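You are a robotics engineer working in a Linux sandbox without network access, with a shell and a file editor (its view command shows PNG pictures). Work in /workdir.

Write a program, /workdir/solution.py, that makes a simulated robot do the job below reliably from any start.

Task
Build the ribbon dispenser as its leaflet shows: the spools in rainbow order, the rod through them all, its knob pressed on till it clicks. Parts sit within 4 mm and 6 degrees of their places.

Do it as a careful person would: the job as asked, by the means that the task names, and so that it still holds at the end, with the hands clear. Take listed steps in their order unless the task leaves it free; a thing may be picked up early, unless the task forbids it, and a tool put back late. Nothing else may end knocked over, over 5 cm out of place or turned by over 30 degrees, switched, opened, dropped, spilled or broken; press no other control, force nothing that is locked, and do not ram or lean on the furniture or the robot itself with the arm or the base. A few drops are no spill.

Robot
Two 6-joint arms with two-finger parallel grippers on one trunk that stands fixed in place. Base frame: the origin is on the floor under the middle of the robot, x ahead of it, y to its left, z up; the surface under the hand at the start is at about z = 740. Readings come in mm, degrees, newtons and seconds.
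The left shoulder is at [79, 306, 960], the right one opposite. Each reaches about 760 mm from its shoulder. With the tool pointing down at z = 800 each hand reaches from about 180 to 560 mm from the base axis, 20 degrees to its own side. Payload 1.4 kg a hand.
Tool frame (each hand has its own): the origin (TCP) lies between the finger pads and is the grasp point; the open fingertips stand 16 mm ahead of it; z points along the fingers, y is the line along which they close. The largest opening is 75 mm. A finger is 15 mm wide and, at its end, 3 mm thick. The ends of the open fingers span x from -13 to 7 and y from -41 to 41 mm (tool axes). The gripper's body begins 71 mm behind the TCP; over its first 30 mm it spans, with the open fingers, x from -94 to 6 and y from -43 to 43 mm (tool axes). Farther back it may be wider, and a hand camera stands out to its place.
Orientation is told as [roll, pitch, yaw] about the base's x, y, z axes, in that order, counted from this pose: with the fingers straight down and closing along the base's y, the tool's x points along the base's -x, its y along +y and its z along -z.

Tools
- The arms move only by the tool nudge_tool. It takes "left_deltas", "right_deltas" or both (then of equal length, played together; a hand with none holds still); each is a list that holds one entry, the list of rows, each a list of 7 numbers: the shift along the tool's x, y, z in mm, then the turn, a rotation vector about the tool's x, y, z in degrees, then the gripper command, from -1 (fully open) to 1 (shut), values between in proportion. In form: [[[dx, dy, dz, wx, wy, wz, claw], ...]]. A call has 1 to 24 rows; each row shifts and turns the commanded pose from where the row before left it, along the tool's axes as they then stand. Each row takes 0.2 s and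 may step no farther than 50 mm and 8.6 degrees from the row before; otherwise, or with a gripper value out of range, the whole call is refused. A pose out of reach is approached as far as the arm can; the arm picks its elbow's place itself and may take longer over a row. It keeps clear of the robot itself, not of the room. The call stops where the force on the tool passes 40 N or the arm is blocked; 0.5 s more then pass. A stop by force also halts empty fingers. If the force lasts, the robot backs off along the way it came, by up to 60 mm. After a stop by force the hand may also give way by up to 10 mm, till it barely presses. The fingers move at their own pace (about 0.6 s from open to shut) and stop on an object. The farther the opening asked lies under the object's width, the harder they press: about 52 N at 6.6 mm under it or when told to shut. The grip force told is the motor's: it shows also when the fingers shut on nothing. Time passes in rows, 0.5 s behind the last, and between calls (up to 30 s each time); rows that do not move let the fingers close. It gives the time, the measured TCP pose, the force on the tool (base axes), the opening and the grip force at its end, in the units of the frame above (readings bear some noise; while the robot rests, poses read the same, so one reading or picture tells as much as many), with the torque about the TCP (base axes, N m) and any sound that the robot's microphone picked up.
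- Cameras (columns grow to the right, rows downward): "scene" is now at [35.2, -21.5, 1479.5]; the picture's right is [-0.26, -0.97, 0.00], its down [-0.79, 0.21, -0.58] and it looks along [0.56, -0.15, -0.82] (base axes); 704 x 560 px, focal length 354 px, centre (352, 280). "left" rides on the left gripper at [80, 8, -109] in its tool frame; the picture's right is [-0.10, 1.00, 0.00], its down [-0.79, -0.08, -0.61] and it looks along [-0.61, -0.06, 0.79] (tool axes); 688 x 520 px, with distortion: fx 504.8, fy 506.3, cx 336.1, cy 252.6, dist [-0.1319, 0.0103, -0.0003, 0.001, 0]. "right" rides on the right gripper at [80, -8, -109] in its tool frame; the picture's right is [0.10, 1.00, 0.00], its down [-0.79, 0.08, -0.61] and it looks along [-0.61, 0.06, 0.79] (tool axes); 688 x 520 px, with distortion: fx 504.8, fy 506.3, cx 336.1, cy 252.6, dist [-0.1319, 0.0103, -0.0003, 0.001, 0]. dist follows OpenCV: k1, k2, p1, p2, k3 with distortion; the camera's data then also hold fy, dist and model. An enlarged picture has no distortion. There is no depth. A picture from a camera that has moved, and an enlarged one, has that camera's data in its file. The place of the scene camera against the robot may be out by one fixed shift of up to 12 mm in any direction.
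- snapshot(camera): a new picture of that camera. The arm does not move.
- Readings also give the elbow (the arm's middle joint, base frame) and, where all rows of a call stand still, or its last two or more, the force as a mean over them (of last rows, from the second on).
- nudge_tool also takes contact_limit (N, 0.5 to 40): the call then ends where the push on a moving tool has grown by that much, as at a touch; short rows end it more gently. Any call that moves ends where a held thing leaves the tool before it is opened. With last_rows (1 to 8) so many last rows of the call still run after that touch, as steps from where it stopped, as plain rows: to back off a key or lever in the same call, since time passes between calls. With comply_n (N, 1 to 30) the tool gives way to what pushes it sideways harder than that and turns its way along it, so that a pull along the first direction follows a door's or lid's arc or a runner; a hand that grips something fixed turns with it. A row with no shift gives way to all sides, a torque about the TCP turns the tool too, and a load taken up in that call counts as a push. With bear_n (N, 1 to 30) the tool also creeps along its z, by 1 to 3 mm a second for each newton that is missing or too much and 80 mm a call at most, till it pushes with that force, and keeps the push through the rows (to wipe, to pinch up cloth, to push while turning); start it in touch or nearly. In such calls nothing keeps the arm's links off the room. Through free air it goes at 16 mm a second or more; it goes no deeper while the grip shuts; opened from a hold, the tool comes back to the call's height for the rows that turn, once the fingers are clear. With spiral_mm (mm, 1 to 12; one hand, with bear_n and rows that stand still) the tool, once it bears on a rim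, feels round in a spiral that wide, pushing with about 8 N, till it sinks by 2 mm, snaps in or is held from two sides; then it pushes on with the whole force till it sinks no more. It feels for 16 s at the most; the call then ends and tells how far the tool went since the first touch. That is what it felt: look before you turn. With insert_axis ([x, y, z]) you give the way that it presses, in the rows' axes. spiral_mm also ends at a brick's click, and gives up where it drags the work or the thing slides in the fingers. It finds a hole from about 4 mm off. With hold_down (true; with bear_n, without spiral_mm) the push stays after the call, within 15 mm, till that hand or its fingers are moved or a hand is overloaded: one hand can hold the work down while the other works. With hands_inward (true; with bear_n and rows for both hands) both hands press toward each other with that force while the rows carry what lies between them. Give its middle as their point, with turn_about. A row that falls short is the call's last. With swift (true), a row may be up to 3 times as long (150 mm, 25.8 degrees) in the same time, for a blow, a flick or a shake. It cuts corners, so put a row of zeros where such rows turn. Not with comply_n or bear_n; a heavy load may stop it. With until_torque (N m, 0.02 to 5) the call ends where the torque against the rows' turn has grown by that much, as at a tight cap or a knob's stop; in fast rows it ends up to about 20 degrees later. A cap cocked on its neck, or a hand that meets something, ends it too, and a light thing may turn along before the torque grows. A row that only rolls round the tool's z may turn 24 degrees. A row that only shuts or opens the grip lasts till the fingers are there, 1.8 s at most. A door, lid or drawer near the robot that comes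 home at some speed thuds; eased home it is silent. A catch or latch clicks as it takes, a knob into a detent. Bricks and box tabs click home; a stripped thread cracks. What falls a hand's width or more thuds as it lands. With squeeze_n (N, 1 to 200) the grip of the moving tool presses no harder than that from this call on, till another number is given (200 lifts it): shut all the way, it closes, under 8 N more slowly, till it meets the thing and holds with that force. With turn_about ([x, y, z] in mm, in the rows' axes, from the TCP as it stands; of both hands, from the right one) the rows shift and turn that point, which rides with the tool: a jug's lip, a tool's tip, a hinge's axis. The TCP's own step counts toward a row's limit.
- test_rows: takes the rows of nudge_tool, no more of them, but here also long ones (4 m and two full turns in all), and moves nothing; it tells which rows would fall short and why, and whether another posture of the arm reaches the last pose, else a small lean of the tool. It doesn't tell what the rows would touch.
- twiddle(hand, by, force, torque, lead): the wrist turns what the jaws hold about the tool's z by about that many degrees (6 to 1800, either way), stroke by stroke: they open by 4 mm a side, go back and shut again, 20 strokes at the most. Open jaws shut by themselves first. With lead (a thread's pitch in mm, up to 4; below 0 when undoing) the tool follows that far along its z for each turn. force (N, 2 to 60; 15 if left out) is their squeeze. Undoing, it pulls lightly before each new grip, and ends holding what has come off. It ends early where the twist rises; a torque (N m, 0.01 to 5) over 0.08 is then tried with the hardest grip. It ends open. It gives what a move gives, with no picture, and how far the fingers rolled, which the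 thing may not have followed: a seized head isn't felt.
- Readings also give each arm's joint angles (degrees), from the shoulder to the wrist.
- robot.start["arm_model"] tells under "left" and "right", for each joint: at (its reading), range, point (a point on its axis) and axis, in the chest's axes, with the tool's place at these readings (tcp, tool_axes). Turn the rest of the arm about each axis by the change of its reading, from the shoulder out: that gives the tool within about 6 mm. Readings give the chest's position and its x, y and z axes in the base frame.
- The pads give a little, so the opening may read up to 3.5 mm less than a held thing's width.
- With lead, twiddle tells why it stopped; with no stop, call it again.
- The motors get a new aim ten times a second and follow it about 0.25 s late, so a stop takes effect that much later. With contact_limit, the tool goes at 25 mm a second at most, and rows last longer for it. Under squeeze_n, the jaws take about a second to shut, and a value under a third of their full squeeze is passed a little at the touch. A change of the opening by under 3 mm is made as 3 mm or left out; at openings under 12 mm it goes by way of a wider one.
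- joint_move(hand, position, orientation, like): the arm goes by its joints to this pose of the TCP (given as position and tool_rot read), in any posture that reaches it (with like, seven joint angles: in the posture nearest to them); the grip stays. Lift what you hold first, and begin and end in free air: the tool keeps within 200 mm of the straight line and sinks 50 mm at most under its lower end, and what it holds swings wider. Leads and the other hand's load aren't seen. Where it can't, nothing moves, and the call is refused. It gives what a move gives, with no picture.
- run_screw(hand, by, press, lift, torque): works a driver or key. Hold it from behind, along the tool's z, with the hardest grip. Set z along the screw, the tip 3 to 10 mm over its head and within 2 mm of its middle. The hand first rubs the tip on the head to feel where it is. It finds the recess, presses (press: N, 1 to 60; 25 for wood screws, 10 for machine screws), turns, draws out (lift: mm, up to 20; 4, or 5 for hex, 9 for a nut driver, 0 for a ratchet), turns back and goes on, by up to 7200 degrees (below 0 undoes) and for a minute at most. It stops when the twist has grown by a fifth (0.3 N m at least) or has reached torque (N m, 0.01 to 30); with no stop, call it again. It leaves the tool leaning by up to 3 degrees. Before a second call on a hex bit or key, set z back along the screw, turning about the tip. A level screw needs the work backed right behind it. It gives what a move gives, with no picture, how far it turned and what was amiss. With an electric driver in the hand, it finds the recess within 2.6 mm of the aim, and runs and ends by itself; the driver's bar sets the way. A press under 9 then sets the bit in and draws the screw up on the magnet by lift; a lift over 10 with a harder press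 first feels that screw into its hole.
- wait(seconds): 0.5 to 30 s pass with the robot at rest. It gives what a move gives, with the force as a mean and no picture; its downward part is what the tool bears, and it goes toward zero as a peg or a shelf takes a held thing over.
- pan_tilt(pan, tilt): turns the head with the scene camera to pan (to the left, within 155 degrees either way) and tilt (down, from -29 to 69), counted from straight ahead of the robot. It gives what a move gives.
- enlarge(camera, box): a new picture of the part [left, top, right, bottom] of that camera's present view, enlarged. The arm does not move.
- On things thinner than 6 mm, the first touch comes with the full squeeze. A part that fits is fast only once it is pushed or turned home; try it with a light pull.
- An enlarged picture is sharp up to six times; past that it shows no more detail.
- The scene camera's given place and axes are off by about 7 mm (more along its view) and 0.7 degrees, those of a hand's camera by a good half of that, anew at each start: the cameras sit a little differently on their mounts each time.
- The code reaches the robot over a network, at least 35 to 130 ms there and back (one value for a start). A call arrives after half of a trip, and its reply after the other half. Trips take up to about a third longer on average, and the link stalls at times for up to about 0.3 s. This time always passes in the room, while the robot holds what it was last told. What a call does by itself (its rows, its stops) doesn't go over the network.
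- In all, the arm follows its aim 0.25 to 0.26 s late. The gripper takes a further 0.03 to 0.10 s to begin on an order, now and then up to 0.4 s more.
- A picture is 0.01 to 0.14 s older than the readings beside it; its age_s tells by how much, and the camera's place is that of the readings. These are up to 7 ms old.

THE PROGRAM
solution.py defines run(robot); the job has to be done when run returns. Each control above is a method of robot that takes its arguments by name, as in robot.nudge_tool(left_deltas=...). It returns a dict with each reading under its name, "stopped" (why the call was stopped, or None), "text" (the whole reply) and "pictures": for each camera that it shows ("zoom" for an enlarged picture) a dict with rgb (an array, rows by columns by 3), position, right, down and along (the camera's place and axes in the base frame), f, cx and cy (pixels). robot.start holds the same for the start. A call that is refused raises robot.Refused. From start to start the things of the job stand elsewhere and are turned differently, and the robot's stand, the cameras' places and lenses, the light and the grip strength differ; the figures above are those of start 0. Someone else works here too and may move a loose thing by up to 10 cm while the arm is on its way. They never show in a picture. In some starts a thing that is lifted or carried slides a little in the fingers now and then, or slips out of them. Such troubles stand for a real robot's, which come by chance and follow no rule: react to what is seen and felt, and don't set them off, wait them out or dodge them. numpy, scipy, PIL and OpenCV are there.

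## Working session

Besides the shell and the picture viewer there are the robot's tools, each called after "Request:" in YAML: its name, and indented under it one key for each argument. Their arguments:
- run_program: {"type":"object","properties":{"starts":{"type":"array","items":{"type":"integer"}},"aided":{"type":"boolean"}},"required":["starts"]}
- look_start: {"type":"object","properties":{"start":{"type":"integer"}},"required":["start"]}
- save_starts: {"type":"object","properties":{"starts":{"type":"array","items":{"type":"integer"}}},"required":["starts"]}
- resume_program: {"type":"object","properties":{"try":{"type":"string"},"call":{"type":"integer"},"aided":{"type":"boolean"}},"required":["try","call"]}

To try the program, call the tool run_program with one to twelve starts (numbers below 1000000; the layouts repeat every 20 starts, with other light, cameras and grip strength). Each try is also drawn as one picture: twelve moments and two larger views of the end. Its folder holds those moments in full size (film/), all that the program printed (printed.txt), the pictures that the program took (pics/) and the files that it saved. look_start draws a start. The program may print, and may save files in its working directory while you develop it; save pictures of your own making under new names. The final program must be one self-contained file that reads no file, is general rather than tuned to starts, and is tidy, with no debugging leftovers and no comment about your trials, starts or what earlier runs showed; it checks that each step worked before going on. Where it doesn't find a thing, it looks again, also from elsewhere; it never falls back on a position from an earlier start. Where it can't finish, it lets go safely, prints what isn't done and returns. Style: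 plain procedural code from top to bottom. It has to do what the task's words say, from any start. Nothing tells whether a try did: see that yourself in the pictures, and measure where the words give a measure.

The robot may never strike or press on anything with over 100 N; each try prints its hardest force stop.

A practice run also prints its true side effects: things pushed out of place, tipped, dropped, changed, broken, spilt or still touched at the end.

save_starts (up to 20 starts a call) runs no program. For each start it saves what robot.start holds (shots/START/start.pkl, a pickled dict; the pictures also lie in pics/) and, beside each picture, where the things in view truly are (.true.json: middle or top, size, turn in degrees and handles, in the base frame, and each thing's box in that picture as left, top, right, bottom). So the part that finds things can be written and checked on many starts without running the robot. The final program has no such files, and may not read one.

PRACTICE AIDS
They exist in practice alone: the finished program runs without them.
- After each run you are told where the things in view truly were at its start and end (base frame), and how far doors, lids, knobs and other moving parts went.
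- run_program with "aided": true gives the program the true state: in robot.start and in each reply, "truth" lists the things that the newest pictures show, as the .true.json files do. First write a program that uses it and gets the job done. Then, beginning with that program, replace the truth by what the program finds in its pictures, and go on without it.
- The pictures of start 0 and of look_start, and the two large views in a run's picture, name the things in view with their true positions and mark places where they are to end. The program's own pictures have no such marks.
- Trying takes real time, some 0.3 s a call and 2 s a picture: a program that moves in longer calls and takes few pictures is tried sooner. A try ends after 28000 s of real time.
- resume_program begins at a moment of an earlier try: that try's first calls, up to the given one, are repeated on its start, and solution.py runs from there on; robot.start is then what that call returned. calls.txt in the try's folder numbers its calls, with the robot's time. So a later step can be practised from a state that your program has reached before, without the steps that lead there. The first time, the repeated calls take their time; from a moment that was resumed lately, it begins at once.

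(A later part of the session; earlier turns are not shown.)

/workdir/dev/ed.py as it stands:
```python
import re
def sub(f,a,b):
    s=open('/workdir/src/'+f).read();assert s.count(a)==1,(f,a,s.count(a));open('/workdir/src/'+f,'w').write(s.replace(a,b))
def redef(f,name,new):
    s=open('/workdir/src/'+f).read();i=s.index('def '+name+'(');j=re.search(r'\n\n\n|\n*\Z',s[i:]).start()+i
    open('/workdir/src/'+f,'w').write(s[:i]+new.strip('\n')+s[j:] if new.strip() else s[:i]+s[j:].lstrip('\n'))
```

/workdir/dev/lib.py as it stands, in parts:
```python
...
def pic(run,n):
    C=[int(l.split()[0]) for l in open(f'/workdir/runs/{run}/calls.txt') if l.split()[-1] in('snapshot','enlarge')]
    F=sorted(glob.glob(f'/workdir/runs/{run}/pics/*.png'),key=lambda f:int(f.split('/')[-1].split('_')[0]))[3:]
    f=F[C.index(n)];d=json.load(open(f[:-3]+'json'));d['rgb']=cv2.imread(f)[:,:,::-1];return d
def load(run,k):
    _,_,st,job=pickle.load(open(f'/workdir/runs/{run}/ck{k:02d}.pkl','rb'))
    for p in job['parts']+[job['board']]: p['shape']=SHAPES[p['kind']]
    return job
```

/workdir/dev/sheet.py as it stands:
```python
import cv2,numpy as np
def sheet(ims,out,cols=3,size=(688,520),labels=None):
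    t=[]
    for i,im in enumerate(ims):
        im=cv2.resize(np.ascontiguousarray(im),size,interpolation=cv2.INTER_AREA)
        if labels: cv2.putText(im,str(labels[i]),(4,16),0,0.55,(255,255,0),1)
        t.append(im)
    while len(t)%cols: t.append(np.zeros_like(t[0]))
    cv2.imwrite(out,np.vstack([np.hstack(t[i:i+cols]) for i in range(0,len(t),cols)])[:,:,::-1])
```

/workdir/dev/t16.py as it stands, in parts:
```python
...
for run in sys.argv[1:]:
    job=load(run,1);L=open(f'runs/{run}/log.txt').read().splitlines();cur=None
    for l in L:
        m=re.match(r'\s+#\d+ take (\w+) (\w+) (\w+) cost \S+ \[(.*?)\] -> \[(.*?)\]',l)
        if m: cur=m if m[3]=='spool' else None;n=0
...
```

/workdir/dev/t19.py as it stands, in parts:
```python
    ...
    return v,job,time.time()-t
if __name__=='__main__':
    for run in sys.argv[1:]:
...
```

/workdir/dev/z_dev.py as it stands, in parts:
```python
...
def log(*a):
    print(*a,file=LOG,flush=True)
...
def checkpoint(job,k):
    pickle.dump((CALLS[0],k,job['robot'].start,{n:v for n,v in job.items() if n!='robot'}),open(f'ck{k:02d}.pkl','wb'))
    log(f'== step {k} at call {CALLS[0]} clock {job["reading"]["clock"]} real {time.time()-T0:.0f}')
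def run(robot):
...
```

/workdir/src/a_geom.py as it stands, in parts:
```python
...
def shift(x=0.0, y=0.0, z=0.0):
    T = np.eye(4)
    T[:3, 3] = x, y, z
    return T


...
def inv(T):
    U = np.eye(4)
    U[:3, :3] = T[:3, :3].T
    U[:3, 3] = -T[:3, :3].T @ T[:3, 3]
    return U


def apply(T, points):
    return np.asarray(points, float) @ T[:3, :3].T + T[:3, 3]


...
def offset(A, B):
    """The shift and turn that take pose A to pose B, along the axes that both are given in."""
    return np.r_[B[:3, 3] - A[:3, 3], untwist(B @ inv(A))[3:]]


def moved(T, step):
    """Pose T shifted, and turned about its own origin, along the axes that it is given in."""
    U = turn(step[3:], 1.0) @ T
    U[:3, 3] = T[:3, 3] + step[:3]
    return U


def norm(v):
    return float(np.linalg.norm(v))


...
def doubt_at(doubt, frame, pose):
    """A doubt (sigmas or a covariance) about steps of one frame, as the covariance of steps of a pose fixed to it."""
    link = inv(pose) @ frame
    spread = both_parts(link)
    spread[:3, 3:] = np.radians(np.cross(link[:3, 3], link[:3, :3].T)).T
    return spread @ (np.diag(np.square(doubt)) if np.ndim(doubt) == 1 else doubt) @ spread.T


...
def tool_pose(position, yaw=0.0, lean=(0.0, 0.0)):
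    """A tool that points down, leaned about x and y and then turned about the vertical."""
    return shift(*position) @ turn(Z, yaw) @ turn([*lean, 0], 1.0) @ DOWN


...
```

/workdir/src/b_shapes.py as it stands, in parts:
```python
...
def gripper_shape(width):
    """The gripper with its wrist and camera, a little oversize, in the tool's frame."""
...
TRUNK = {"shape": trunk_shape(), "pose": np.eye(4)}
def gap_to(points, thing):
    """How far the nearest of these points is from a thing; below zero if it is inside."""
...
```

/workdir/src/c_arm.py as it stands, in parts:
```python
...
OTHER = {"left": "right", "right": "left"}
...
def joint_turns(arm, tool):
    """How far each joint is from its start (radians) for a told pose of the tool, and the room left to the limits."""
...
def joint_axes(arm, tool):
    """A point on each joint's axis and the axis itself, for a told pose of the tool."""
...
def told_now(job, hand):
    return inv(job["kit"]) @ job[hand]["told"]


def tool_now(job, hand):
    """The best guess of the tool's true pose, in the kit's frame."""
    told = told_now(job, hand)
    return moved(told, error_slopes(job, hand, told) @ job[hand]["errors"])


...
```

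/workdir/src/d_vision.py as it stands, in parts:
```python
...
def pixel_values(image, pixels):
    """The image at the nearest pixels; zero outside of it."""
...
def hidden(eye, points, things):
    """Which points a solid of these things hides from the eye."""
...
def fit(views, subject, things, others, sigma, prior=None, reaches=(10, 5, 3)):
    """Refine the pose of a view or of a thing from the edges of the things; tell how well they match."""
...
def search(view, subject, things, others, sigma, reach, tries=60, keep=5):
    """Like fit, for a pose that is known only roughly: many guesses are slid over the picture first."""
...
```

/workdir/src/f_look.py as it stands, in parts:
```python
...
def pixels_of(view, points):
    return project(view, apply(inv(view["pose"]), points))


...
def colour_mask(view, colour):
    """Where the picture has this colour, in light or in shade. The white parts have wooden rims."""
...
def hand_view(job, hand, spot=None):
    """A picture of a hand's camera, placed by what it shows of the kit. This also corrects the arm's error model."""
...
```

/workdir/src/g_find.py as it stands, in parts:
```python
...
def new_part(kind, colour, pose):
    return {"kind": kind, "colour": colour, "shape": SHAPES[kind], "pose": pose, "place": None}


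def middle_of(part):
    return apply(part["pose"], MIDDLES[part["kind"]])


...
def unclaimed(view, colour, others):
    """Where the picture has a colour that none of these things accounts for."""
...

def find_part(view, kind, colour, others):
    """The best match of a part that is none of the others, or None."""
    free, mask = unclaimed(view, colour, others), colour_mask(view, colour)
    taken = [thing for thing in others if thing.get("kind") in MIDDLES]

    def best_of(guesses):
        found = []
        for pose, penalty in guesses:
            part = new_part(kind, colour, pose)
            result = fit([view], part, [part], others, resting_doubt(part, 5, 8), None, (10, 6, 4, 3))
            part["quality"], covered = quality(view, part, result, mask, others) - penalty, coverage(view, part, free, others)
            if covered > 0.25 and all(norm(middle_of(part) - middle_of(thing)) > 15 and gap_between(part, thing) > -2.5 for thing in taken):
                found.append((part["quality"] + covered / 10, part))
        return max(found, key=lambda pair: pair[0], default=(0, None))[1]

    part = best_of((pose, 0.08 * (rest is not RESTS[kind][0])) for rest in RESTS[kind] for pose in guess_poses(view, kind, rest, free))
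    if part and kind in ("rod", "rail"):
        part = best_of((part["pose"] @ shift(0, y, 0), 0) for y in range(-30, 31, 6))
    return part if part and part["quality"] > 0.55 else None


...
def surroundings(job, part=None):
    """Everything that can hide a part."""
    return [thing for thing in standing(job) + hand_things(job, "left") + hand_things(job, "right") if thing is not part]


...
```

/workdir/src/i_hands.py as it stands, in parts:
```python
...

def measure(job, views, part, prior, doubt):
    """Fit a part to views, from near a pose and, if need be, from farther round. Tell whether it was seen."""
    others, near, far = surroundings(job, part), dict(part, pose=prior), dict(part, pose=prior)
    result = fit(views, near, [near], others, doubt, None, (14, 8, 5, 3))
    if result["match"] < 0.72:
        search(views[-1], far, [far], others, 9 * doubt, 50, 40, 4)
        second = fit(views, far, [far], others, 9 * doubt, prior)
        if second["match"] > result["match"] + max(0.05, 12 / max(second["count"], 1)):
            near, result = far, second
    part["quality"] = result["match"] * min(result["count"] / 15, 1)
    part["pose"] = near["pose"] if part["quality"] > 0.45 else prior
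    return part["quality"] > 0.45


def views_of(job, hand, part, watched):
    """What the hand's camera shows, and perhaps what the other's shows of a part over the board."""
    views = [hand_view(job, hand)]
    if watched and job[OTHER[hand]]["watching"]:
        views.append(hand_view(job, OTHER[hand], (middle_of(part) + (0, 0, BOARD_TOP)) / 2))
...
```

View /tmp/a.jpg

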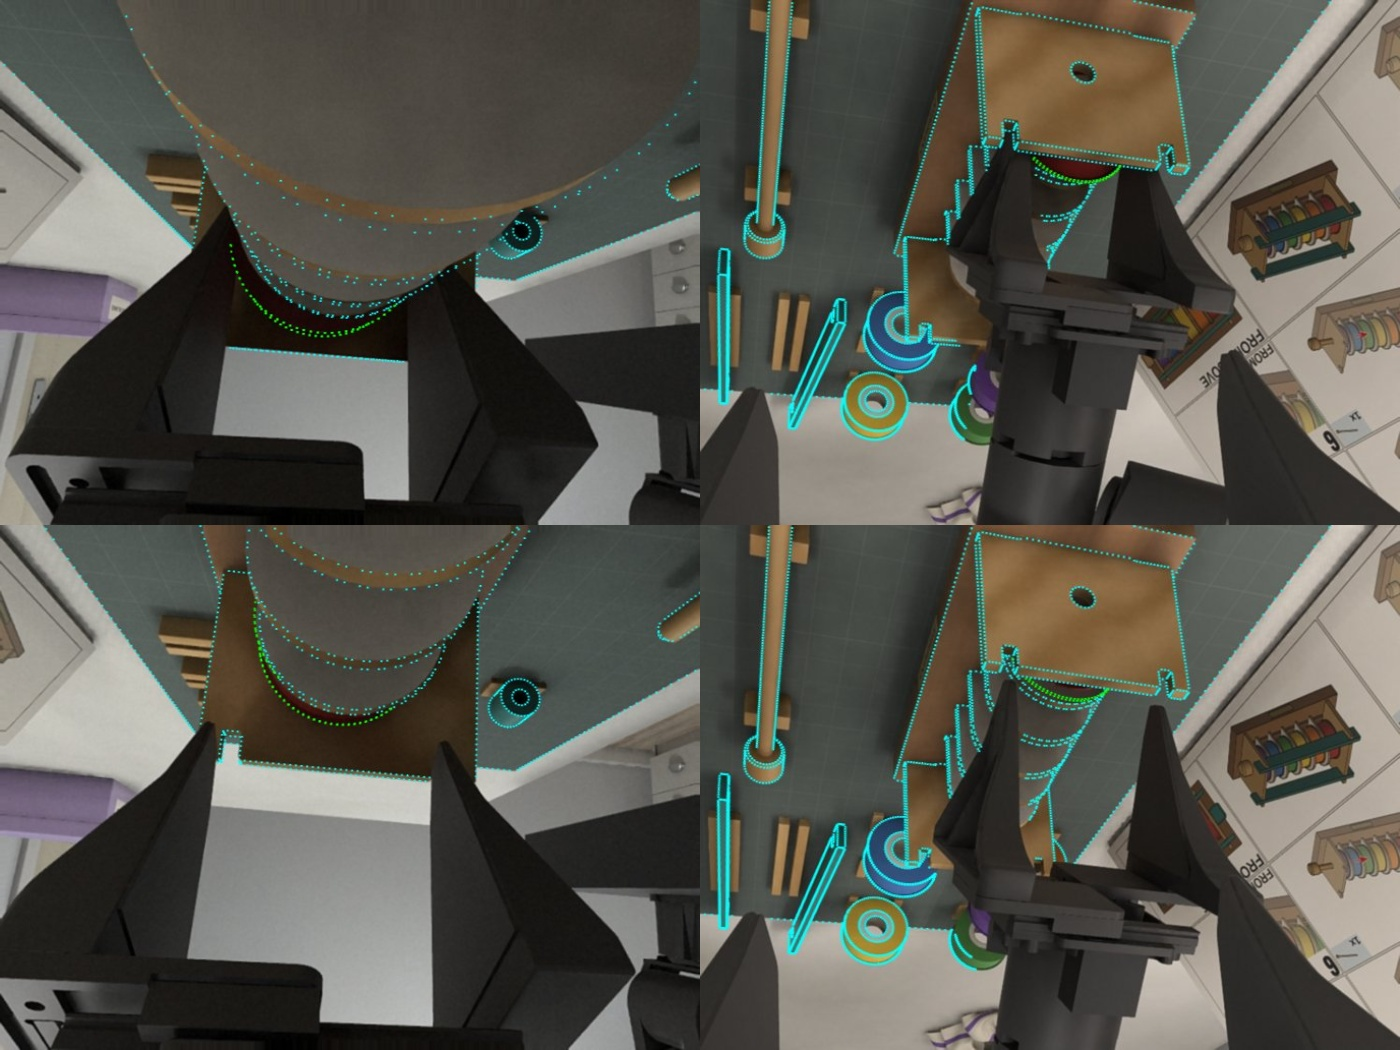

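```bash
cd /workdir; sed -n "/== step 16 /,/== step 17/p" runs/024_start58/log.txt | grep -v "look held" | cut -c1-170 | head -40;  sed -n "/== step 16 /,/== step 17/p" runs/024_start58/log.txt | grep  "look held" | cut -c1-150 | awk 'NR<8 || NR%5==0'
```

```text
== step 16 at call 1196 clock 1304.9 real 1818
  #1199 LOOKROUND ('rail', 'teal')
missing [('rail', 'teal')]
missing []
  #1213 take right teal rail cost 1.1 [-188 -373 25 -92 -8 0] -> [-37 -0 97 90 0 0]
     #1218 view right m0.53 jump [-0.7 0.5 0.1 0.3 0.0 -0.1]
   #1218 look free 1 q0.48 m[0.53] at [-189.4 -373.4 0.1 0.1 1.4 -3.0] tool [0.0 -2.0 77.2] w20.0 F[-1 -0 0]
   #1219 WHY right hand would fall short: row 1 (row 1: the arm would meet the robot's body; short by 14.0 mm and 2.0 degrees; no clear posture reaches the last po
   #1220 SHORT right[183 -439 824 -91 -9 1]->[182 -438 796 -92 -10 1]
  #1223 LOOKROUND ('rail', 'teal')
   NOTE forget rail [-189 -373 10]
missing [('rail', 'teal')]
missing []
  #1235 take right teal rail cost 2.4 [-187 -378 25 -91 -14 -10] -> [-37 -0 97 90 0 -10]
     #1240 view right m0.59 jump [-1.2 0.7 0.0 0.3 -0.1 -0.1]
   #1240 look free 1 q0.55 m[0.59] at [-189.3 -377.9 0.2 0.1 -0.1 -2.3] tool [-3.6 -2.8 75.9] w19.8 F[0 1 1]
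   #1243 look free 1 q0.57 m[0.61] at [-189.3 -377.9 0.4 0.4 0.0 -2.5] tool [-2.0 -1.7 52.5] w19.8 F[1 -0 0]
   #1246 look free 1 q0.57 m[0.60] at [-189.2 -377.9 0.5 0.6 0.0 -2.5] tool [-2.0 0.8 50.8] w19.8 F[-0 -1 1]
   #1249 look free 1 q0.61 m[0.63] at [-189.2 -377.9 0.5 1.0 0.1 -2.6] tool [-1.5 -1.3 25.5] w19.8 F[-0 0 1]
     #1322 view right m0.59 jump [-0.6 2.0 0.5 0.1 -0.0 0.1]
     #1360 view right m0.60 jump [0.1 0.6 0.1 0.0 -0.0 0.1]
     #1396 view right m0.59 jump [0.7 0.0 -0.1 0.0 -0.1 -0.1]
     #1402 view right m0.59 jump [0.6 -0.0 -0.1 -0.0 -0.1 -0.0]
     #1428 view right m0.57 jump [-0.5 1.9 -0.4 -0.0 -0.6 0.2]
     #1429 view left m0.56 jump [0.1 0.0 0.0 0.1 0.1 0.1]
     #1434 view right m0.58 jump [0.3 0.2 -0.2 0.2 -0.3 0.4]
     #1435 view left m0.58 jump [0.1 0.0 0.0 0.1 0.1 0.1]
     #1440 view right m0.55 jump [0.1 0.2 -0.5 0.0 -0.4 0.2]
     #1441 view left m0.58 jump [0.1 0.0 0.0 0.1 0.1 0.1]
     #1446 view right m0.53 jump [-0.1 1.4 -0.9 -0.0 -0.5 0.4]
     #1447 view left m0.54 jump [0.1 0.0 0.0 0.1 0.1 0.1]
     #1452 view right m0.50 jump [1.0 -0.0 -0.3 -0.0 -0.0 -0.0]
     #1453 view left m0.53 jump [0.1 0.0 0.1 0.1 0.1 0.1]
     #1458 view right m0.53 jump [0.5 0.4 -0.3 0.1 -0.2 0.4]
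     #1459 view left m0.53 jump [0.0 -0.0 0.0 0.1 0.1 0.1]
     #1464 view right m0.48 jump [0.7 -0.4 -0.0 0.0 -0.0 0.0]
     #1465 view left m0.52 jump [0.0 0.0 0.1 0.1 0.1 0.1]
     #1470 view right m0.49 jump [0.7 -0.3 -0.1 0.0 -0.1 -0.1]
     #1471 view left m0.53 jump [0.0 0.0 0.1 0.1 0.1 0.0]
     #1476 view right m0.50 jump [0.7 -0.2 -0.1 0.1 -0.0 -0.0]
   #1259 look held 1 q0.67 m[0.69 0.71] at [-34.1 -6.5 93.3 -0.6 -0.5 -0.3] slid [2.7 0.1 -1.7 0.4 0.7 -0.1] w4.8 F[-2 -0 -1]
   #1263 look held 1 q0.64 m[0.66 0.68] at [-40.1 -1.3 90.7 -0.6 6.2 0.2] slid [1.8 0.0 0.0 0.2 0.4 -0.0] w4.8 F[2 2 3]
   #1267 look held 1 q0.66 m[0.67 0.71] at [-37.8 -2.3 91.7 0.5 5.7 0.4] slid [2.9 0.1 -0.9 0.3 -0.3 -0.1] w4.8 F[0 1 0]
   #1271 look held 1 q0.67 m[0.67 0.71] at [-37.1 -1.8 95.2 -0.3 5.9 0.1] slid [1.2 0.0 -0.2 0.2 0.3 -0.1] w4.8 F[-1 0 -0]
   #1275 look held 1 q0.66 m[0.67 0.71] at [-40.0 -0.8 94.0 0.1 5.9 -0.3] slid [0.3 0.0 0.1 0.2 -0.0 -0.1] w4.8 F[-1 -0 0]
   #1281 look held 1 q0.70 m[0.67 0.69] at [-36.0 -6.4 80.4 -1.1 0.4 -0.3] slid [1.3 0.1 -0.8 0.3 0.4 -0.2] w4.8 F[2 1 1]
   #1287 look held 1 q0.66 m[0.66 0.68] at [-37.1 -3.2 73.0 -5.4 -0.0 0.1] slid [1.4 0.1 -0.6 0.3 3.6 -0.2] w4.8 F[2 4 2]
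   #1305 look held 1 q0.74 m[0.63 0.63] at [-36.2 -2.9 52.3 -17.5 -0.2 -0.1] slid [-2.2 0.0 0.4 0.3 4.2 -0.2] w5.1 F[-1 0 4]
   #1335 look held 1 q0.87 m[0.62 0.63] at [-36.7 1.2 46.3 -21.3 -0.8 0.3] slid [-0.2 -0.2 -0.3 -0.1 1.8 -0.2] w5.1 F[-2 -2 7]
   #1361 look held 1 q0.73 m[0.60 0.69] at [-35.1 -6.9 66.2 -10.9 -0.2 0.1] slid [4.3 0.1 -5.1 0.1 4.5 -0.4] w5.1 F[0 2 3]
   #1391 look held 1 q0.65 m[0.61 0.68] at [-34.2 6.6 63.3 -10.7 -0.3 -0.8] slid [-1.7 -0.2 1.8 -0.1 -0.1 0.1] w5.1 F[-3 2 11]
   #1415 look held 1 q0.80 m[0.60 0.68] at [-37.7 -14.5 92.1 -2.4 7.7 -1.5] slid [15.0 -0.8 -5.9 0.4 2.3 0.3] w5.1 F[-2 -0 7]
   #1441 look held 1 q0.86 m[0.55 0.58] at [-33.5 3.0 87.3 1.5 -1.4 -0.3] slid [-1.0 -0.7 0.1 -0.2 -0.3 0.2] w5.1 F[-7 -1 14]
   #1471 look held 1 q0.77 m[0.49 0.53] at [-30.6 1.7 89.2 2.6 -1.7 -0.9] slid [0.8 -0.5 -0.1 0.1 0.3 -0.1] w5.1 F[-3 0 13]
   #1498 look held 1 q0.92 m[0.60 0.65] at [-36.6 1.1 95.4 0.3 6.1 0.6] slid [-0.7 -0.2 0.7 -0.1 -0.0 -0.2] w5.1 F[-0 0 0]
   #1528 look held 1 q0.87 m[0.66 0.63] at [-26.0 0.5 85.8 1.7 -3.1 -0.7] slid [-0.2 -0.1 0.1 -0.3 0.1 -0.1] w5.1 F[-3 -2 9]
   #1558 look held 1 q0.87 m[0.67 0.62] at [-25.6 0.9 87.1 2.6 -3.4 -1.6] slid [0.1 -0.2 -0.2 -0.3 -0.0 -0.1] w5.1 F[-2 -1 10]
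```

```bash
cd /workdir; cat > dev/grid.py <<'EOF'
import cv2,numpy as np,sys
r='/workdir/runs/'+sys.argv[1]+'/'
ims=[cv2.resize(cv2.imread(r+f'v{int(n):04d}.jpg'),(600,450)) for n in sys.argv[2:]]
ims+=[ims[0]*0]*(len(ims)%2)
cv2.imwrite('/tmp/a.jpg',np.vstack([np.hstack(ims[i:i+2]) for i in range(0,len(ims),2)]))
EOF
python3 dev/grid.py 024_start58 1235 1249 1274 1275; python3 - <<'EOF'
import json
for s in (1,11,14,15,18):
    t=json.load(open(f'/workdir/shots/{s}/pics/000_scene.true.json'))['things']
    print(s,t[0]['centre'],[(x['name'],x['centre'],x.get('turn'),x.get('size')) for x in t if 'rail' in x['name']])
EOF
```

```text
1 [395.0, 340.0, 788.0] [('teal notched rail', [283.0, -246.0, 756.0], None, [216.0, 6.0, 20.0]), ('teal notched rail', [210.0, -285.0, 756.0], None, [216.0, 6.0, 20.0])]
11 [545.0, 340.0, 788.0] [('teal notched rail', [410.0, -285.0, 756.0], None, [216.0, 6.0, 20.0]), ('teal notched rail', [328.0, -271.0, 756.0], None, [216.0, 6.0, 20.0])]
14 [445.0, 290.0, 788.0] [('teal notched rail', [334.0, -386.0, 756.0], None, [216.0, 6.0, 20.0]), ('teal notched rail', [260.0, -335.0, 756.0], None, [216.0, 6.0, 20.0])]
15 [395.0, 340.0, 788.0] [('teal notched rail', [260.0, -285.0, 756.0], None, [216.0, 6.0, 20.0]), ('teal notched rail', [283.0, -261.0, 756.0], None, [216.0, 6.0, 20.0])]
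18 [395.0, 290.0, 788.0] [('teal notched rail', [183.0, -395.0, 756.0], None, [216.0, 6.0, 20.0]), ('teal notched rail', [210.0, -335.0, 756.0], None, [216.0, 6.0, 20.0])]
```

View /tmp/a.jpg

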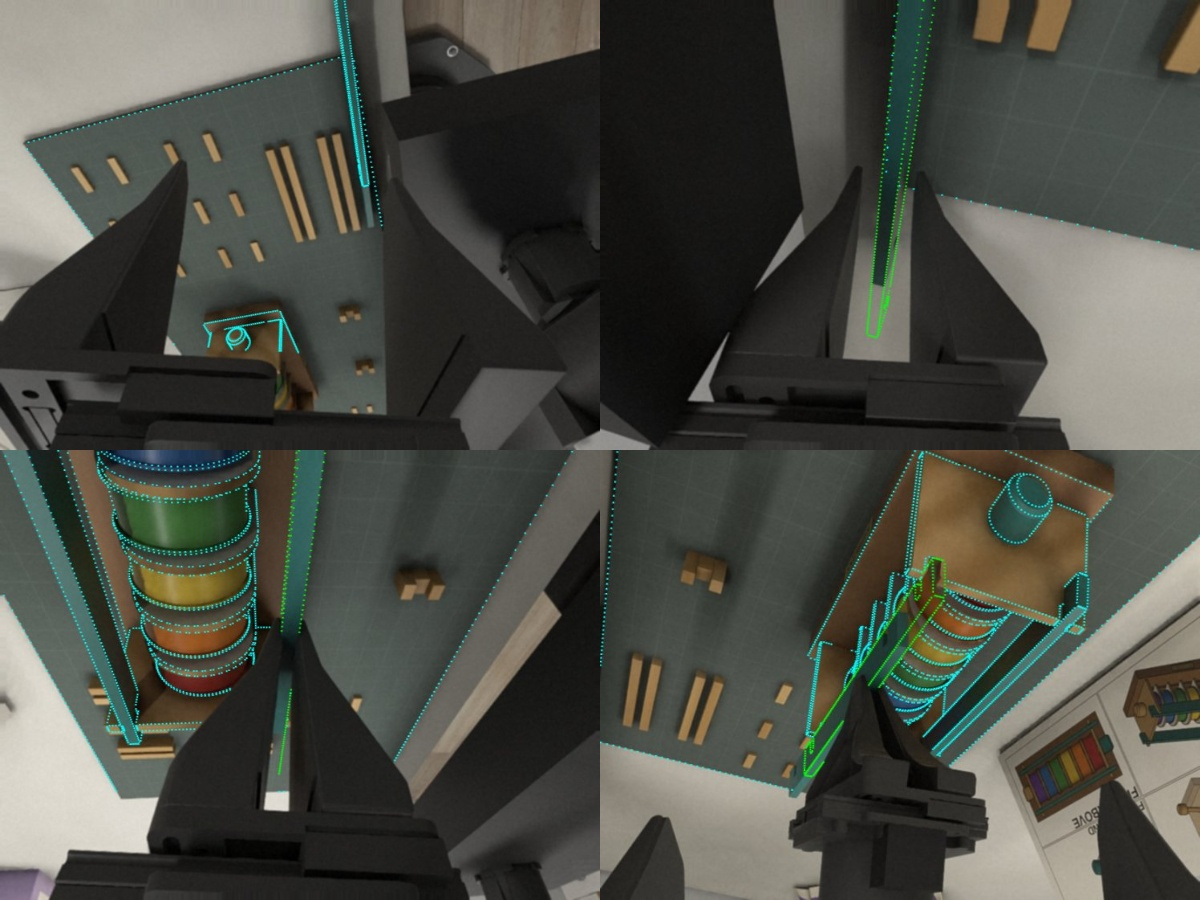

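```bash
cd /workdir; grep -E "^12(1[0-9]|20|4[0-9]|5[0-2]) " runs/024_start58/trace.txt | sed 's/\[[^|]*|//' | cut -c1-120; python3 - <<'EOF'
import sys;sys.path.insert(0,'dev')
from lib import *
job=load('024_start58',16)
for nums in ([182,-438,796,-92,-10,1],[183,-439,824,-91,-9,1],[183,-439,810,-91,-9,1]):
    T=tool_pose(nums[:3],nums[3],nums[4:])
    P=apply(T,gripper_shape(20)['points'])
    print(gap_to(P,TRUNK),joint_turns(job['right'],T)[1],apply(T,[(80,0,-109),(-50,0,-85)]), joint_axes(job['right'],T)[0][2:5])
print(offset(told_now(job,'right'),tool_now(job,'right')))
EOF
grep -n -A12 "def \|probe" dev/z_probe*.py 2>/dev/null | head -5; ls dev; grep -c . runs/021_*/printed.txt
```

```text
1210 nudge 1328.8 l23  [208.9 -515.1 1004.5][0.9 1.1 -34.3]F[-0.1 0.1 -0.1]w75.0 g0.1 |
1212 nudge 1334.2 r23  [221.9 -486.0 985.0][1.7 -0.9 70.3]F[0.7 -0.7 0.0]w75.0 g0.0 |
1215 nudge 1341.0 r24  [192.0 -448.6 901.2][-6.8 1.7 -56.5]F[-0.7 1.7 0.9]w20.0 g0.1 |
1217 nudge 1344.3 r13  [183.4 -438.7 824.3][-9.1 1.0 -91.1]F[-0.7 -0.5 0.5]w20.0 g0.1 |
1220 nudge 1346.2 r1  [183.4 -438.7 824.3][-9.1 1.0 -91.1]F[-0.5 0.8 0.5]w20.0 g0.0 |
1242 nudge 1383.0 r6  [183.0 -444.9 799.2][-15.4 -8.9 -88.8]F[1.3 -0.1 0.4]w19.8 g0.1 |
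1245 nudge 1385.5 r6  [183.2 -447.4 798.0][-15.6 -8.0 -89.2]F[-0.2 -1.0 0.9]w19.8 g0.0 |
1248 nudge 1387.9 r5  [182.8 -445.0 772.8][-15.7 -7.6 -89.1]F[-0.3 0.0 0.7]w19.8 g0.0 |
1250 nudge 1389.6 r2  [182.9 -445.0 772.6][-15.6 -7.7 -89.2]F[0.3 -1.6 0.2]w5.1 g53.0 |
1252 nudge 1390.5 r3  [182.9 -445.0 772.6][-15.6 -7.7 -89.2]F[0.6 -0.1 0.4]w5.1 g53.3 |
14.81886660966427 36.45981310218287 [[ 203.76 -360.62  904.72]
 [ 194.88 -489.95  878.83]] [[ 108.43 -360.17 1217.63]
 [ 215.52 -493.46 1032.17]
 [ 209.49 -485.96  958.87]]
36.51199043853387 38.71346464254865 [[ 201.52 -361.22  933.03]
 [ 195.33 -490.69  907.07]] [[  92.93 -341.27 1221.87]
 [ 213.82 -493.15 1060.78]
 [ 208.47 -486.42  987.35]]
24.836041443593558 37.361948162968396 [[ 201.52 -361.22  919.03]
 [ 195.33 -490.69  893.07]] [[  99.77 -349.87 1220.26]
 [ 213.82 -493.15 1046.78]
 [ 208.47 -486.42  973.35]]
[16.55 -6.01 -4.64 -0.21 -1.82 -0.77]
3:def run(robot):
4-    job = {"robot": robot, "kit": np.eye(4), "parts": [], **{hand: new_arm(robot.start, hand) for hand in HANDS}}
5-    take_reading(job, robot.start)
6-    drive(job,{'right':path_through(job['right']['aim'],[tool_pose((300,-300,900))],FAST)})
7-    set_opening(job,'right',20)
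F.pkl
ba.py
build.sh
cfg.json
d4.pkl
d5.pkl
d7.pkl
ed.py
g4.pkl
g4b.pkl
geo.py
grid.py
kin.py
lg.sh
lib.py
o7.pkl
p4.pkl
p5.py
sheet.py
summ.py
t1.py
t10.py
t11.py
t12.py
t13.py
t14.py
t15.py
t16.py
t17.py
t18.py
t19.py
t2.py
t3.py
t4.py
t5.py
t6.py
t7.py
t8.py
t9.py
z_dev.py
z_probe.py
z_survey.py
13
```

```bash
cd /workdir; cat runs/021_*/printed.txt | cut -c1-250; sed -n 8,40p dev/z_probe.py | cut -c1-220; grep -h "robot's body" runs/02[024]_*/log.txt | cut -c1-60 | wc -l
```

```text
right hand would fall short: row 2 (row 2: the arm would meet the robot's body; short by 7.0 mm and 0.0 degrees; no clear posture reaches the last pose from here; it does with the tool turned by [-11.0, 11.0, 0.0] degrees about the base axes)
right hand would fall short: row 2 (row 2: the arm would meet the robot's body; short by 5.0 mm and 0.0 degrees; no clear posture reaches the last pose from here; it does with the tool turned by [-11.0, 11.0, 0.0] degrees about the base axes)
right hand would fall short: row 2 (row 2: the arm would meet the robot's body; short by 7.0 mm and 0.0 degrees; no clear posture reaches the last pose from here; it does with the tool turned by [-11.0, 11.0, 0.0] degrees about the base axes)
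90 0 0 206(14) 206(11) 206(6) 253(-1) 300(-5) 191(17) 159(20) 178(-0)
-90 0 0 206(12) 206(16) 206(24) 116(24) 103(35) 191(15) 166(17) 194(-0)
90 0 10 191(19) 191(16) 191(8) 222(-1) 300(-2) 181(22) 150(16) 300(-1)
90 0 20 178(24) 178(22) 178(11) 181(-2) 272(-1) 178(28) 138(13) 300(-9)
90 30 0 200(12) 238(-1) 300(-7) 300(-16) 300(-22) 194(15) 162(11) 231(-0)
-90 -30 0 206(0) 206(12) 206(10) 206(13) 184(16) 197(-1) 197(-1) 294(-1)
-90 20 0 206(17) 206(26) 206(38) 103(41) 103(43) 197(19) 166(19) 203(-1)
90 -20 0 206(23) 206(14) 206(9) 206(7) 256(-1) 203(25) 150(18) 212(-0)
0 0 0 200(20) 197(20) 169(19) 169(26) 103(28) 225(30) 209(29) 147(-1)
0 0 -30 300(13) 300(14) 300(19) 300(26) 103(24) 253(10) 278(28) 125(-2)
    a=job['right']['aim'];first=[1]
    def ok(T):
        via=T.copy();via[0,3]=max(300,T[0,3])
        r=robot.test_rows(right_deltas=[[[*untwist(inv(a)@via).tolist(),job['right']['claw']],[*untwist(inv(via)@T).tolist(),job['right']['claw']]]])
        bad='short' in r['text'] and 'no row' not in r['text'].lower()
        if len(first)<4 and (len(first)==1 or bad): print(r['text'][:500]);first.append(1)
        return not bad
    import pickle;out=[]
    for yaw,tilt,lean in ((90,0,0),(-90,0,0),(90,0,10),(90,0,20),(90,30,0),(-90,-30,0),(-90,20,0),(90,-20,0),(0,0,0),(0,0,-30)):
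        row=[]
        for y,z in ((-280,772),(-340,772),(-400,772),(-450,772),(-500,772),(-280,822),(-280,900),(-280,1000)):
            lo,hi=100,300
            pose=lambda x: shift(x,y,z)@turn(Y,lean)@turn(X,tilt)@turn(Z,yaw)@DOWN
            for _ in range(6):
                m=(lo+hi)/2
                if ok(pose(m)): hi=m
                else: lo=m
            row.append(f"{hi:.0f}({joint_turns(job['right'],pose(lo))[1]:.0f})");out.append((pose(hi),joint_turns(job['right'],pose(lo))[1]))
        print(yaw,tilt,lean,*row)
    pickle.dump(out,open('limits.pkl','wb'))
1
```

```bash
cd /workdir; python3 - <<'EOF'
import sys;sys.path.insert(0,'dev')
from ed import *
sub('g_find.py','''def find_part(view, kind, colour, others):''','''def slid_to_colour(views, rail, others):
    """A rail's pose, slid along its length if the views have clearly more of its colour there."""
    ys = np.arange(-210, 211, 2.0)
    lines, votes = [apply(rail["pose"], ys[:, None] * Y + height * Z) for height in (11, 19)], np.zeros(len(ys))
    for view in views:
        pixels, eye = [pixels_of(view, line) for line in lines], view["pose"][:3, 3]
        seen = np.all([(pixel_values(view["valid"], p) > 0) & ~hidden(eye, line, others) for p, line in zip(pixels, lines)], axis=0)
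        free, mask = unclaimed(view, rail["colour"], others), colour_mask(view, rail["colour"])
        votes += seen * (np.min([pixel_values(free, p) for p in pixels], axis=0) + np.min([pixel_values(mask, p) for p in pixels], axis=0) - 1.0)
    totals = np.convolve(votes, np.ones(109), "same") - np.abs(ys) / 50
    return rail["pose"] @ shift(0, ys[totals.argmax()], 0) if totals.max() > totals[len(ys) // 2] + 3 else rail["pose"]


def find_part(view, kind, colour, others):''')
EOF
cat > dev/t20.py <<'EOF'
import sys;sys.path.insert(0,'dev')
import lib
from lib import *
def looks(run,k):
    txt=open(f'runs/{run}/log.txt').read();txt=txt[txt.index(f'== step {k} '):];txt=txt[:txt.find(f'== step {k+1} ')]
    hand=None
    for l in txt.splitlines():
        m=re.search(r'take (\w+)',l)
        if m: hand=m.group(1)
        m=re.search(r'#(\d+) look (\w+) \d q(\S+) m\[([^]]*)\] at \[([^]]*)\].* w(\S+) ',l)
        if m and hand: yield hand,int(m.group(1)),m.group(2),len(m.group(4).split()),moved(np.eye(4),np.array(m.group(5).split(),float)),float(m.group(6))
def views_at(job,run,hand,call,n,w):
    job['reading'][hand+'_width']=w;vs=[]
    for h,c in zip((hand,OTHER[hand]),range(call-n+1,call+1)):
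        p=pic(run,c);lib.hand_picture=lambda *a:p
        vs.append(hand_view(job,h))
    return vs
if __name__=='__main__':
  for run in sys.argv[2:]:
    for k in (15,16):
        job=load(run,k);out=[]
        for i,(hand,call,how,n,pose,w) in enumerate(looks(run,k)):
            if i>=int(sys.argv[1]): break
            rails=[p for p in job['parts'] if p['kind']=='rail' and p['place'] is None]
            if i==0:
                part=min(rails,key=lambda p:norm(p['pose'][:3,3]-pose[:3,3])) if rails else None
                if part is None: part=new_part('rail','teal',pose);job['parts'].append(part)
            part['pose']=pose
            try: vs=views_at(job,run,hand,call,n,w)
            except ValueError: continue
            P=slid_to_colour(vs,part,surroundings(job,part))
            out.append(f"{how[0]}{n}:{(inv(pose)@P)[1,3]:.0f}")
        print(run,k,*out,flush=True)
EOF
python3 dev/t20.py 10 024_start58 024_start27 024_start51 024_start90
```

```text
024_start58 15 f1:0 f1:0 f1:0 f1:-100 h2:0 h2:-196 h2:210 h2:210 h2:210 h2:210
024_start58 16 f1:48 f1:52 f1:52 f1:54 f1:98 h2:-48 h2:-46 h2:-42 h2:-42 h2:-40
024_start27 15 f1:0 f1:0 f1:0 f1:82 h2:-108 h2:8 h2:-58 h2:-108 h2:-108 h2:-108
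024_start27 16 f1:0 f1:0 f1:0 f1:0 h2:12 h2:10 h2:10 h2:10 h2:10 f2:0
024_start51 15 f1:0 f1:0 f1:0 f1:184 h2:190 h2:194 h2:192 h2:-150 h2:188 h2:-142
024_start51 16 f1:0 f1:0 f1:0 f1:0 f1:0 h2:0 h2:0 h2:0 h2:0 h2:58
024_start90 15 f1:0 f1:0 f1:0 f1:0 h2:0 h2:0 h2:0 h2:0 h2:0 h2:0
024_start90 16 f1:0 f1:0 f1:0 f1:0 f1:0 h2:0 h2:0 h2:0 h2:48 h2:44
```

```bash
cd /workdir; cat > /tmp/m.py <<'EOF'
import sys;sys.path.insert(0,'dev')
from t20 import *
ims=[]
for run,k,idx in (('024_start58',15,4),('024_start27',15,4),('024_start51',15,4)):
    job=load(run,k);L=list(looks(run,k));hand,call,how,n,pose,w=L[idx]
    part=min([p for p in job['parts'] if p['kind']=='rail' and p['place'] is None],key=lambda p:norm(p['pose'][:3,3]-L[0][4][:3,3]));part['pose']=pose
    row=[]
    for v in views_at(job,run,hand,call,n,w):
        m=colour_mask(v,'teal');im=np.clip(v['rgb'],0,255).astype(np.uint8);im[m>0]=(255,0,255)
        P=apply(pose,np.arange(-100,101,20)[:,None]*Y+19*Z);print(pixel_values(v['tint'],pixels_of(v,P)).round(2).tolist())
        row.append(cv2.resize(im,(560,420)))
    ims.append(np.hstack(row))
cv2.imwrite('/tmp/a.jpg',np.vstack(ims)[:,:,::-1])
EOF
python3 /tmp/m.py | sed -E 's/([0-9]\.[0-9]{2})[0-9]+/\1/g'
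```

```text
[[0.0, 0.0], [0.0, 0.0], [-0.46, -0.0], [-0.44, -0.00], [-0.46, -0.00], [-0.25, -0.01], [-0.40, 0.00], [-0.40, 0.0], [-0.41, -0.0], [-0.40, -0.0], [-0.40, -0.0]]
[[-0.34, -0.00], [-0.33, -0.00], [-0.28, -0.01], [-0.25, -0.00], [0.10, 0.0], [-0.37, -0.00], [-0.25, -0.00], [-0.15, -0.01], [-0.15, -0.01], [-0.15, -0.01], [-0.15, -0.01]]
[[0.0, 0.0], [0.0, 0.0], [0.0, 0.0], [-0.41, -0.0], [-0.40, -0.00], [-0.10, -0.03], [-0.20, -0.01], [-0.34, -0.00], [-0.34, -0.01], [-0.36, -0.00], [-0.36, -0.00]]
[[0.07, -0.01], [-0.33, -0.00], [-0.27, -0.00], [-0.05, 0.00], [0.11, 0.02], [0.05, 0.02], [-0.36, -0.00], [-0.34, -0.00], [-0.30, -0.00], [-0.30, -0.00], [-0.27, -0.00]]
[[0.07, 0.00], [0.07, 0.01], [0.10, 0.01], [0.05, 0.01], [-0.02, -0.01], [0.05, -0.03], [0.01, -0.01], [-0.12, -0.01], [-0.30, -0.00], [-0.37, -0.00], [-0.41, -0.00]]
[[-0.25, -0.00], [-0.30, -0.00], [-0.31, -0.0], [-0.33, -0.0], [-0.36, -0.0], [-0.37, -0.00], [0.03, -0.02], [0.07, -0.0], [0.09, 0.0], [0.07, -0.02], [0.07, -0.02]]
```

View /tmp/a.jpg

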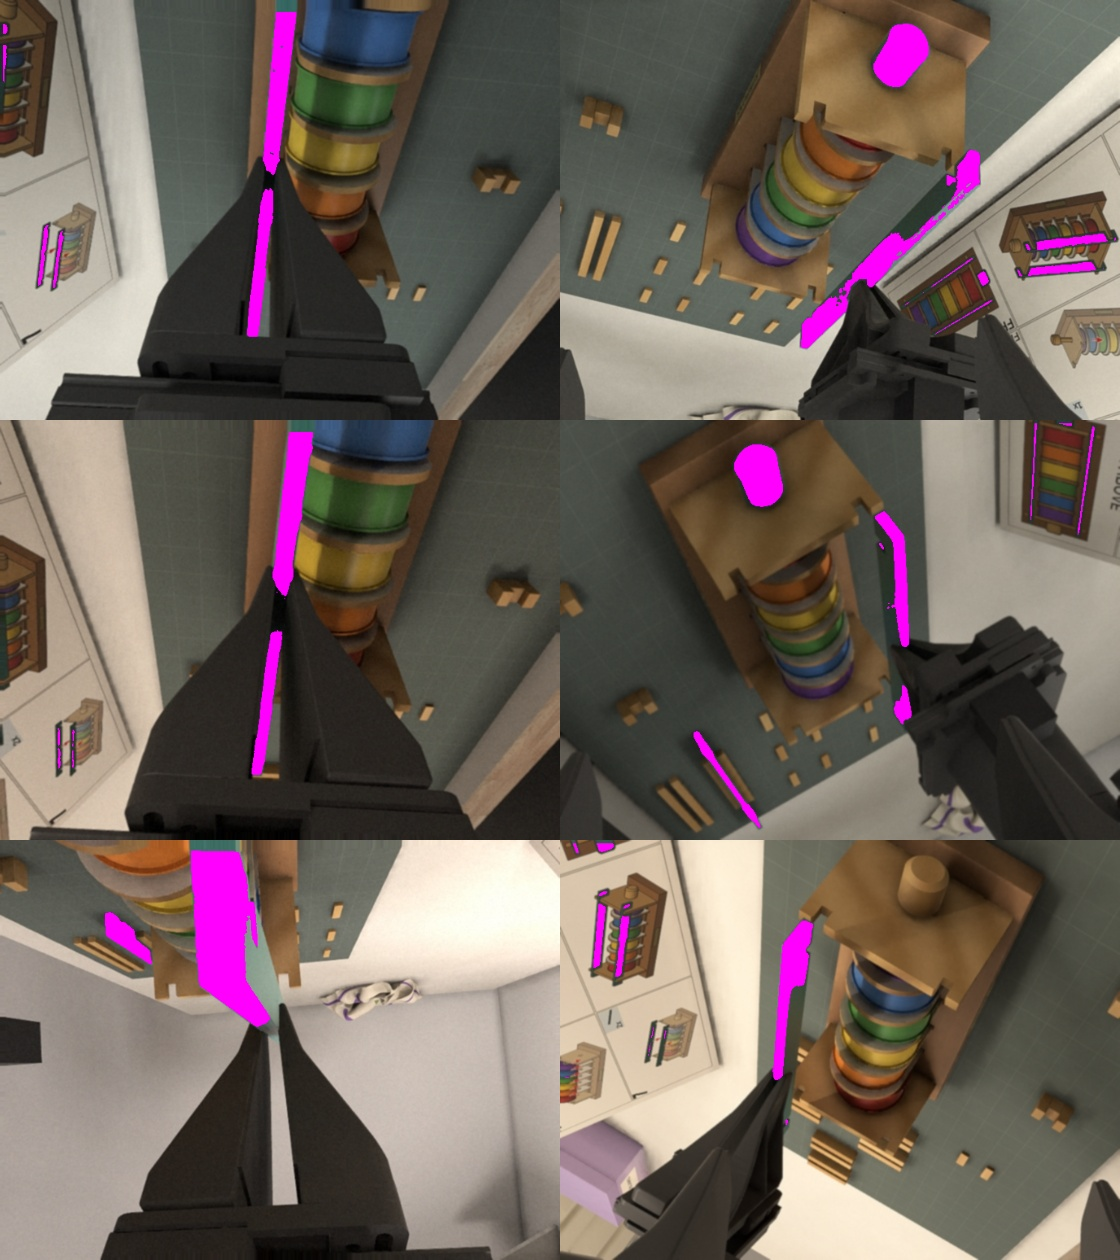

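```bash
cd /workdir; python3 - <<'EOF'
import sys;sys.path.insert(0,'dev')
from ed import *
redef('g_find.py','slid_to_colour','''
def slid_to_colour(views, rail, others):
    """A rail's pose, slid along its length if the views have clearly more of its colour there."""
    ys, votes = np.arange(-210, 211, 2.0), 0
    for view in views:
        free, ayes, seen = unclaimed(view, "teal", others), [], True
        for line in (apply(rail["pose"], ys[:, None] * Y + height * Z) for height in (11, 19)):
            pixels = pixels_of(view, line)
            seen = seen & (pixel_values(view["valid"], pixels) > 0) & ~hidden(view["pose"][:3, 3], line, others)
            ayes.append(pixel_values(free, pixels) - 1.0 * (pixel_values(view["tint"], pixels)[:, 0] > -0.07))
        votes = votes + seen * np.where(np.min(ayes, axis=0) < 0, -1, np.max(ayes, axis=0))
    totals = np.convolve(votes, np.ones(109), "same") - np.abs(ys) / 50
    return rail["pose"] @ shift(0, ys[totals.argmax()], 0) if totals.max() > totals[len(ys) // 2] + 3 else rail["pose"]
''')
redef('i_hands.py','measure','''
def measure(job, views, part, prior, doubt):
    """Fit a part to views, from near a pose and, if need be, from farther round. Tell whether it was seen."""
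    others, near = surroundings(job, part), dict(part, pose=prior)
    result = fit(views, near, [near], others, doubt, None, (14, 8, 5, 3))
    starts = [prior] * (result["match"] < 0.72)
    if part["kind"] == "rail":
        starts += [pose for pose in [slid_to_colour(views, near, others)] if pose is not near["pose"]]
    for start in starts:
        far = dict(part, pose=start)
        search(views[-1], far, [far], others, 9 * doubt, 50, 40, 4)
        second = fit(views, far, [far], others, 9 * doubt, start)
        if second["match"] > result["match"] + max(0.05, 12 / max(second["count"], 1)) and second["score"] > 0.8 * result["score"]:
            near, result = far, second
    part["quality"] = result["match"] * min(result["count"] / 15, 1)
    part["pose"] = near["pose"] if part["quality"] > 0.45 else prior
    return part["quality"] > 0.45
''')
sub('g_find.py','''        part = best_of((part["pose"] @ shift(0, y, 0), 0) for y in range(-30, 31, 6))
''','''        pose = slid_to_colour([view], part, others) if kind == "rail" else part["pose"]
        part = best_of((pose @ shift(0, y, 0), abs(y) / 1000) for y in range(-30, 31, 6))
''')
EOF
python3 - <<'EOF'
s=open('/workdir/dev/t20.py').read()
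s=s.replace('''            out.append(f"{how[0]}{n}:{(inv(pose)@P)[1,3]:.0f}")''','''            measure(job,vs,part,pose,doubt_at([1.5]*6,shift(*middle_of(part)),pose))
            out.append(f"{how[0]}{n}:{(inv(pose)@P)[1,3]:.0f}/{(inv(pose)@part['pose'])[1,3]:.0f}/{part['quality']:.2f}")''')
open('/workdir/dev/t20.py','w').write(s)
EOF
python3 dev/t20.py 9 024_start58 024_start27 024_start51 024_start90 024_start84 024_start39
```

```text
024_start58 15 f1:0/2/0.81 f1:0/2/0.93 f1:0/-0/0.90 f1:0/-1/0.89 h2:0/2/0.94 h2:0/0/0.94 h2:0/0/0.93 h2:0/2/0.94 h2:0/1/0.95
024_start58 16 f1:48/46/0.86 f1:52/51/0.95 f1:52/49/0.96 f1:52/50/0.96 f1:52/47/0.97 h2:-46/-48/0.83 h2:-46/-52/0.83 h2:-40/-48/0.83 h2:-40/-46/0.87
024_start27 15 f1:0/1/0.87 f1:0/1/0.92 f1:0/1/0.89 f1:0/0/0.88 h2:8/0/0.93 h2:8/0/0.95 h2:10/-2/0.93 h2:-48/-1/0.94 h2:-102/1/0.93
024_start27 16 f1:0/-2/0.96 f1:0/-1/0.82 f1:0/-1/0.82 f1:0/-0/0.88 h2:12/2/0.86 h2:12/-1/0.86 h2:10/-1/0.88 h2:12/1/0.83 h2:10/2/0.88
024_start51 15 f1:0/-0/0.93 f1:0/-0/0.96 f1:0/-0/0.97 f1:172/0/0.95 h2:160/1/0.93 h2:0/-1/0.88 h2:0/-1/0.89 h2:-134/-1/0.95 h2:-126/-1/0.94
024_start51 16 f1:0/1/0.95 f1:0/0/0.97 f1:0/1/0.95 f1:0/0/0.82 f1:0/0/0.89 h2:0/0/0.94 h2:0/-1/0.92 h2:0/-1/0.93 h2:0/-0/0.92
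024_start90 15 f1:0/-1/0.99 f1:0/-1/0.97 f1:0/-1/0.97 f1:0/-1/0.85 h2:0/-0/0.94 h2:0/-0/0.94 h2:0/-0/0.94 h2:0/-0/0.94 h2:0/-0/0.96
024_start90 16 f1:0/1/0.99 f1:0/1/0.99 f1:0/1/0.99 f1:0/1/0.98 f1:0/0/0.87 h2:0/0/0.92 h2:0/-0/0.91 h2:0/0/0.91 h2:0/0/0.90
024_start84 15 f1:0/1/0.94 f1:0/1/0.81 f1:0/0/0.90 f1:116/-0/0.88 h2:0/-0/0.96 h2:0/-0/0.94 h2:0/-0/0.93 h2:0/-0/0.96 h2:0/1/0.96
024_start84 16 f1:0/-2/0.92 f1:0/-2/0.91 f1:0/-1/0.85 h2:0/-0/0.93 h2:0/-1/0.94 h2:0/-0/0.94 h2:0/-1/0.94 h2:0/-0/0.91 h2:0/1/0.93
024_start39 15 f1:0/-2/0.96 f1:0/-0/0.87 f1:0/-1/0.86 h2:0/0/0.97 h2:-70/-1/0.96 h2:-74/-1/0.96 h2:0/-0/0.96 h2:-48/0/0.95 h2:-90/1/0.97
024_start39 16 f1:0/-2/0.96 f1:0/-0/0.87 f1:0/-0/0.89 h2:0/1/0.94 h2:0/0/0.92 h2:0/-0/0.91 h2:0/1/0.88 h2:0/1/0.91 h2:0/-1/0.91
```

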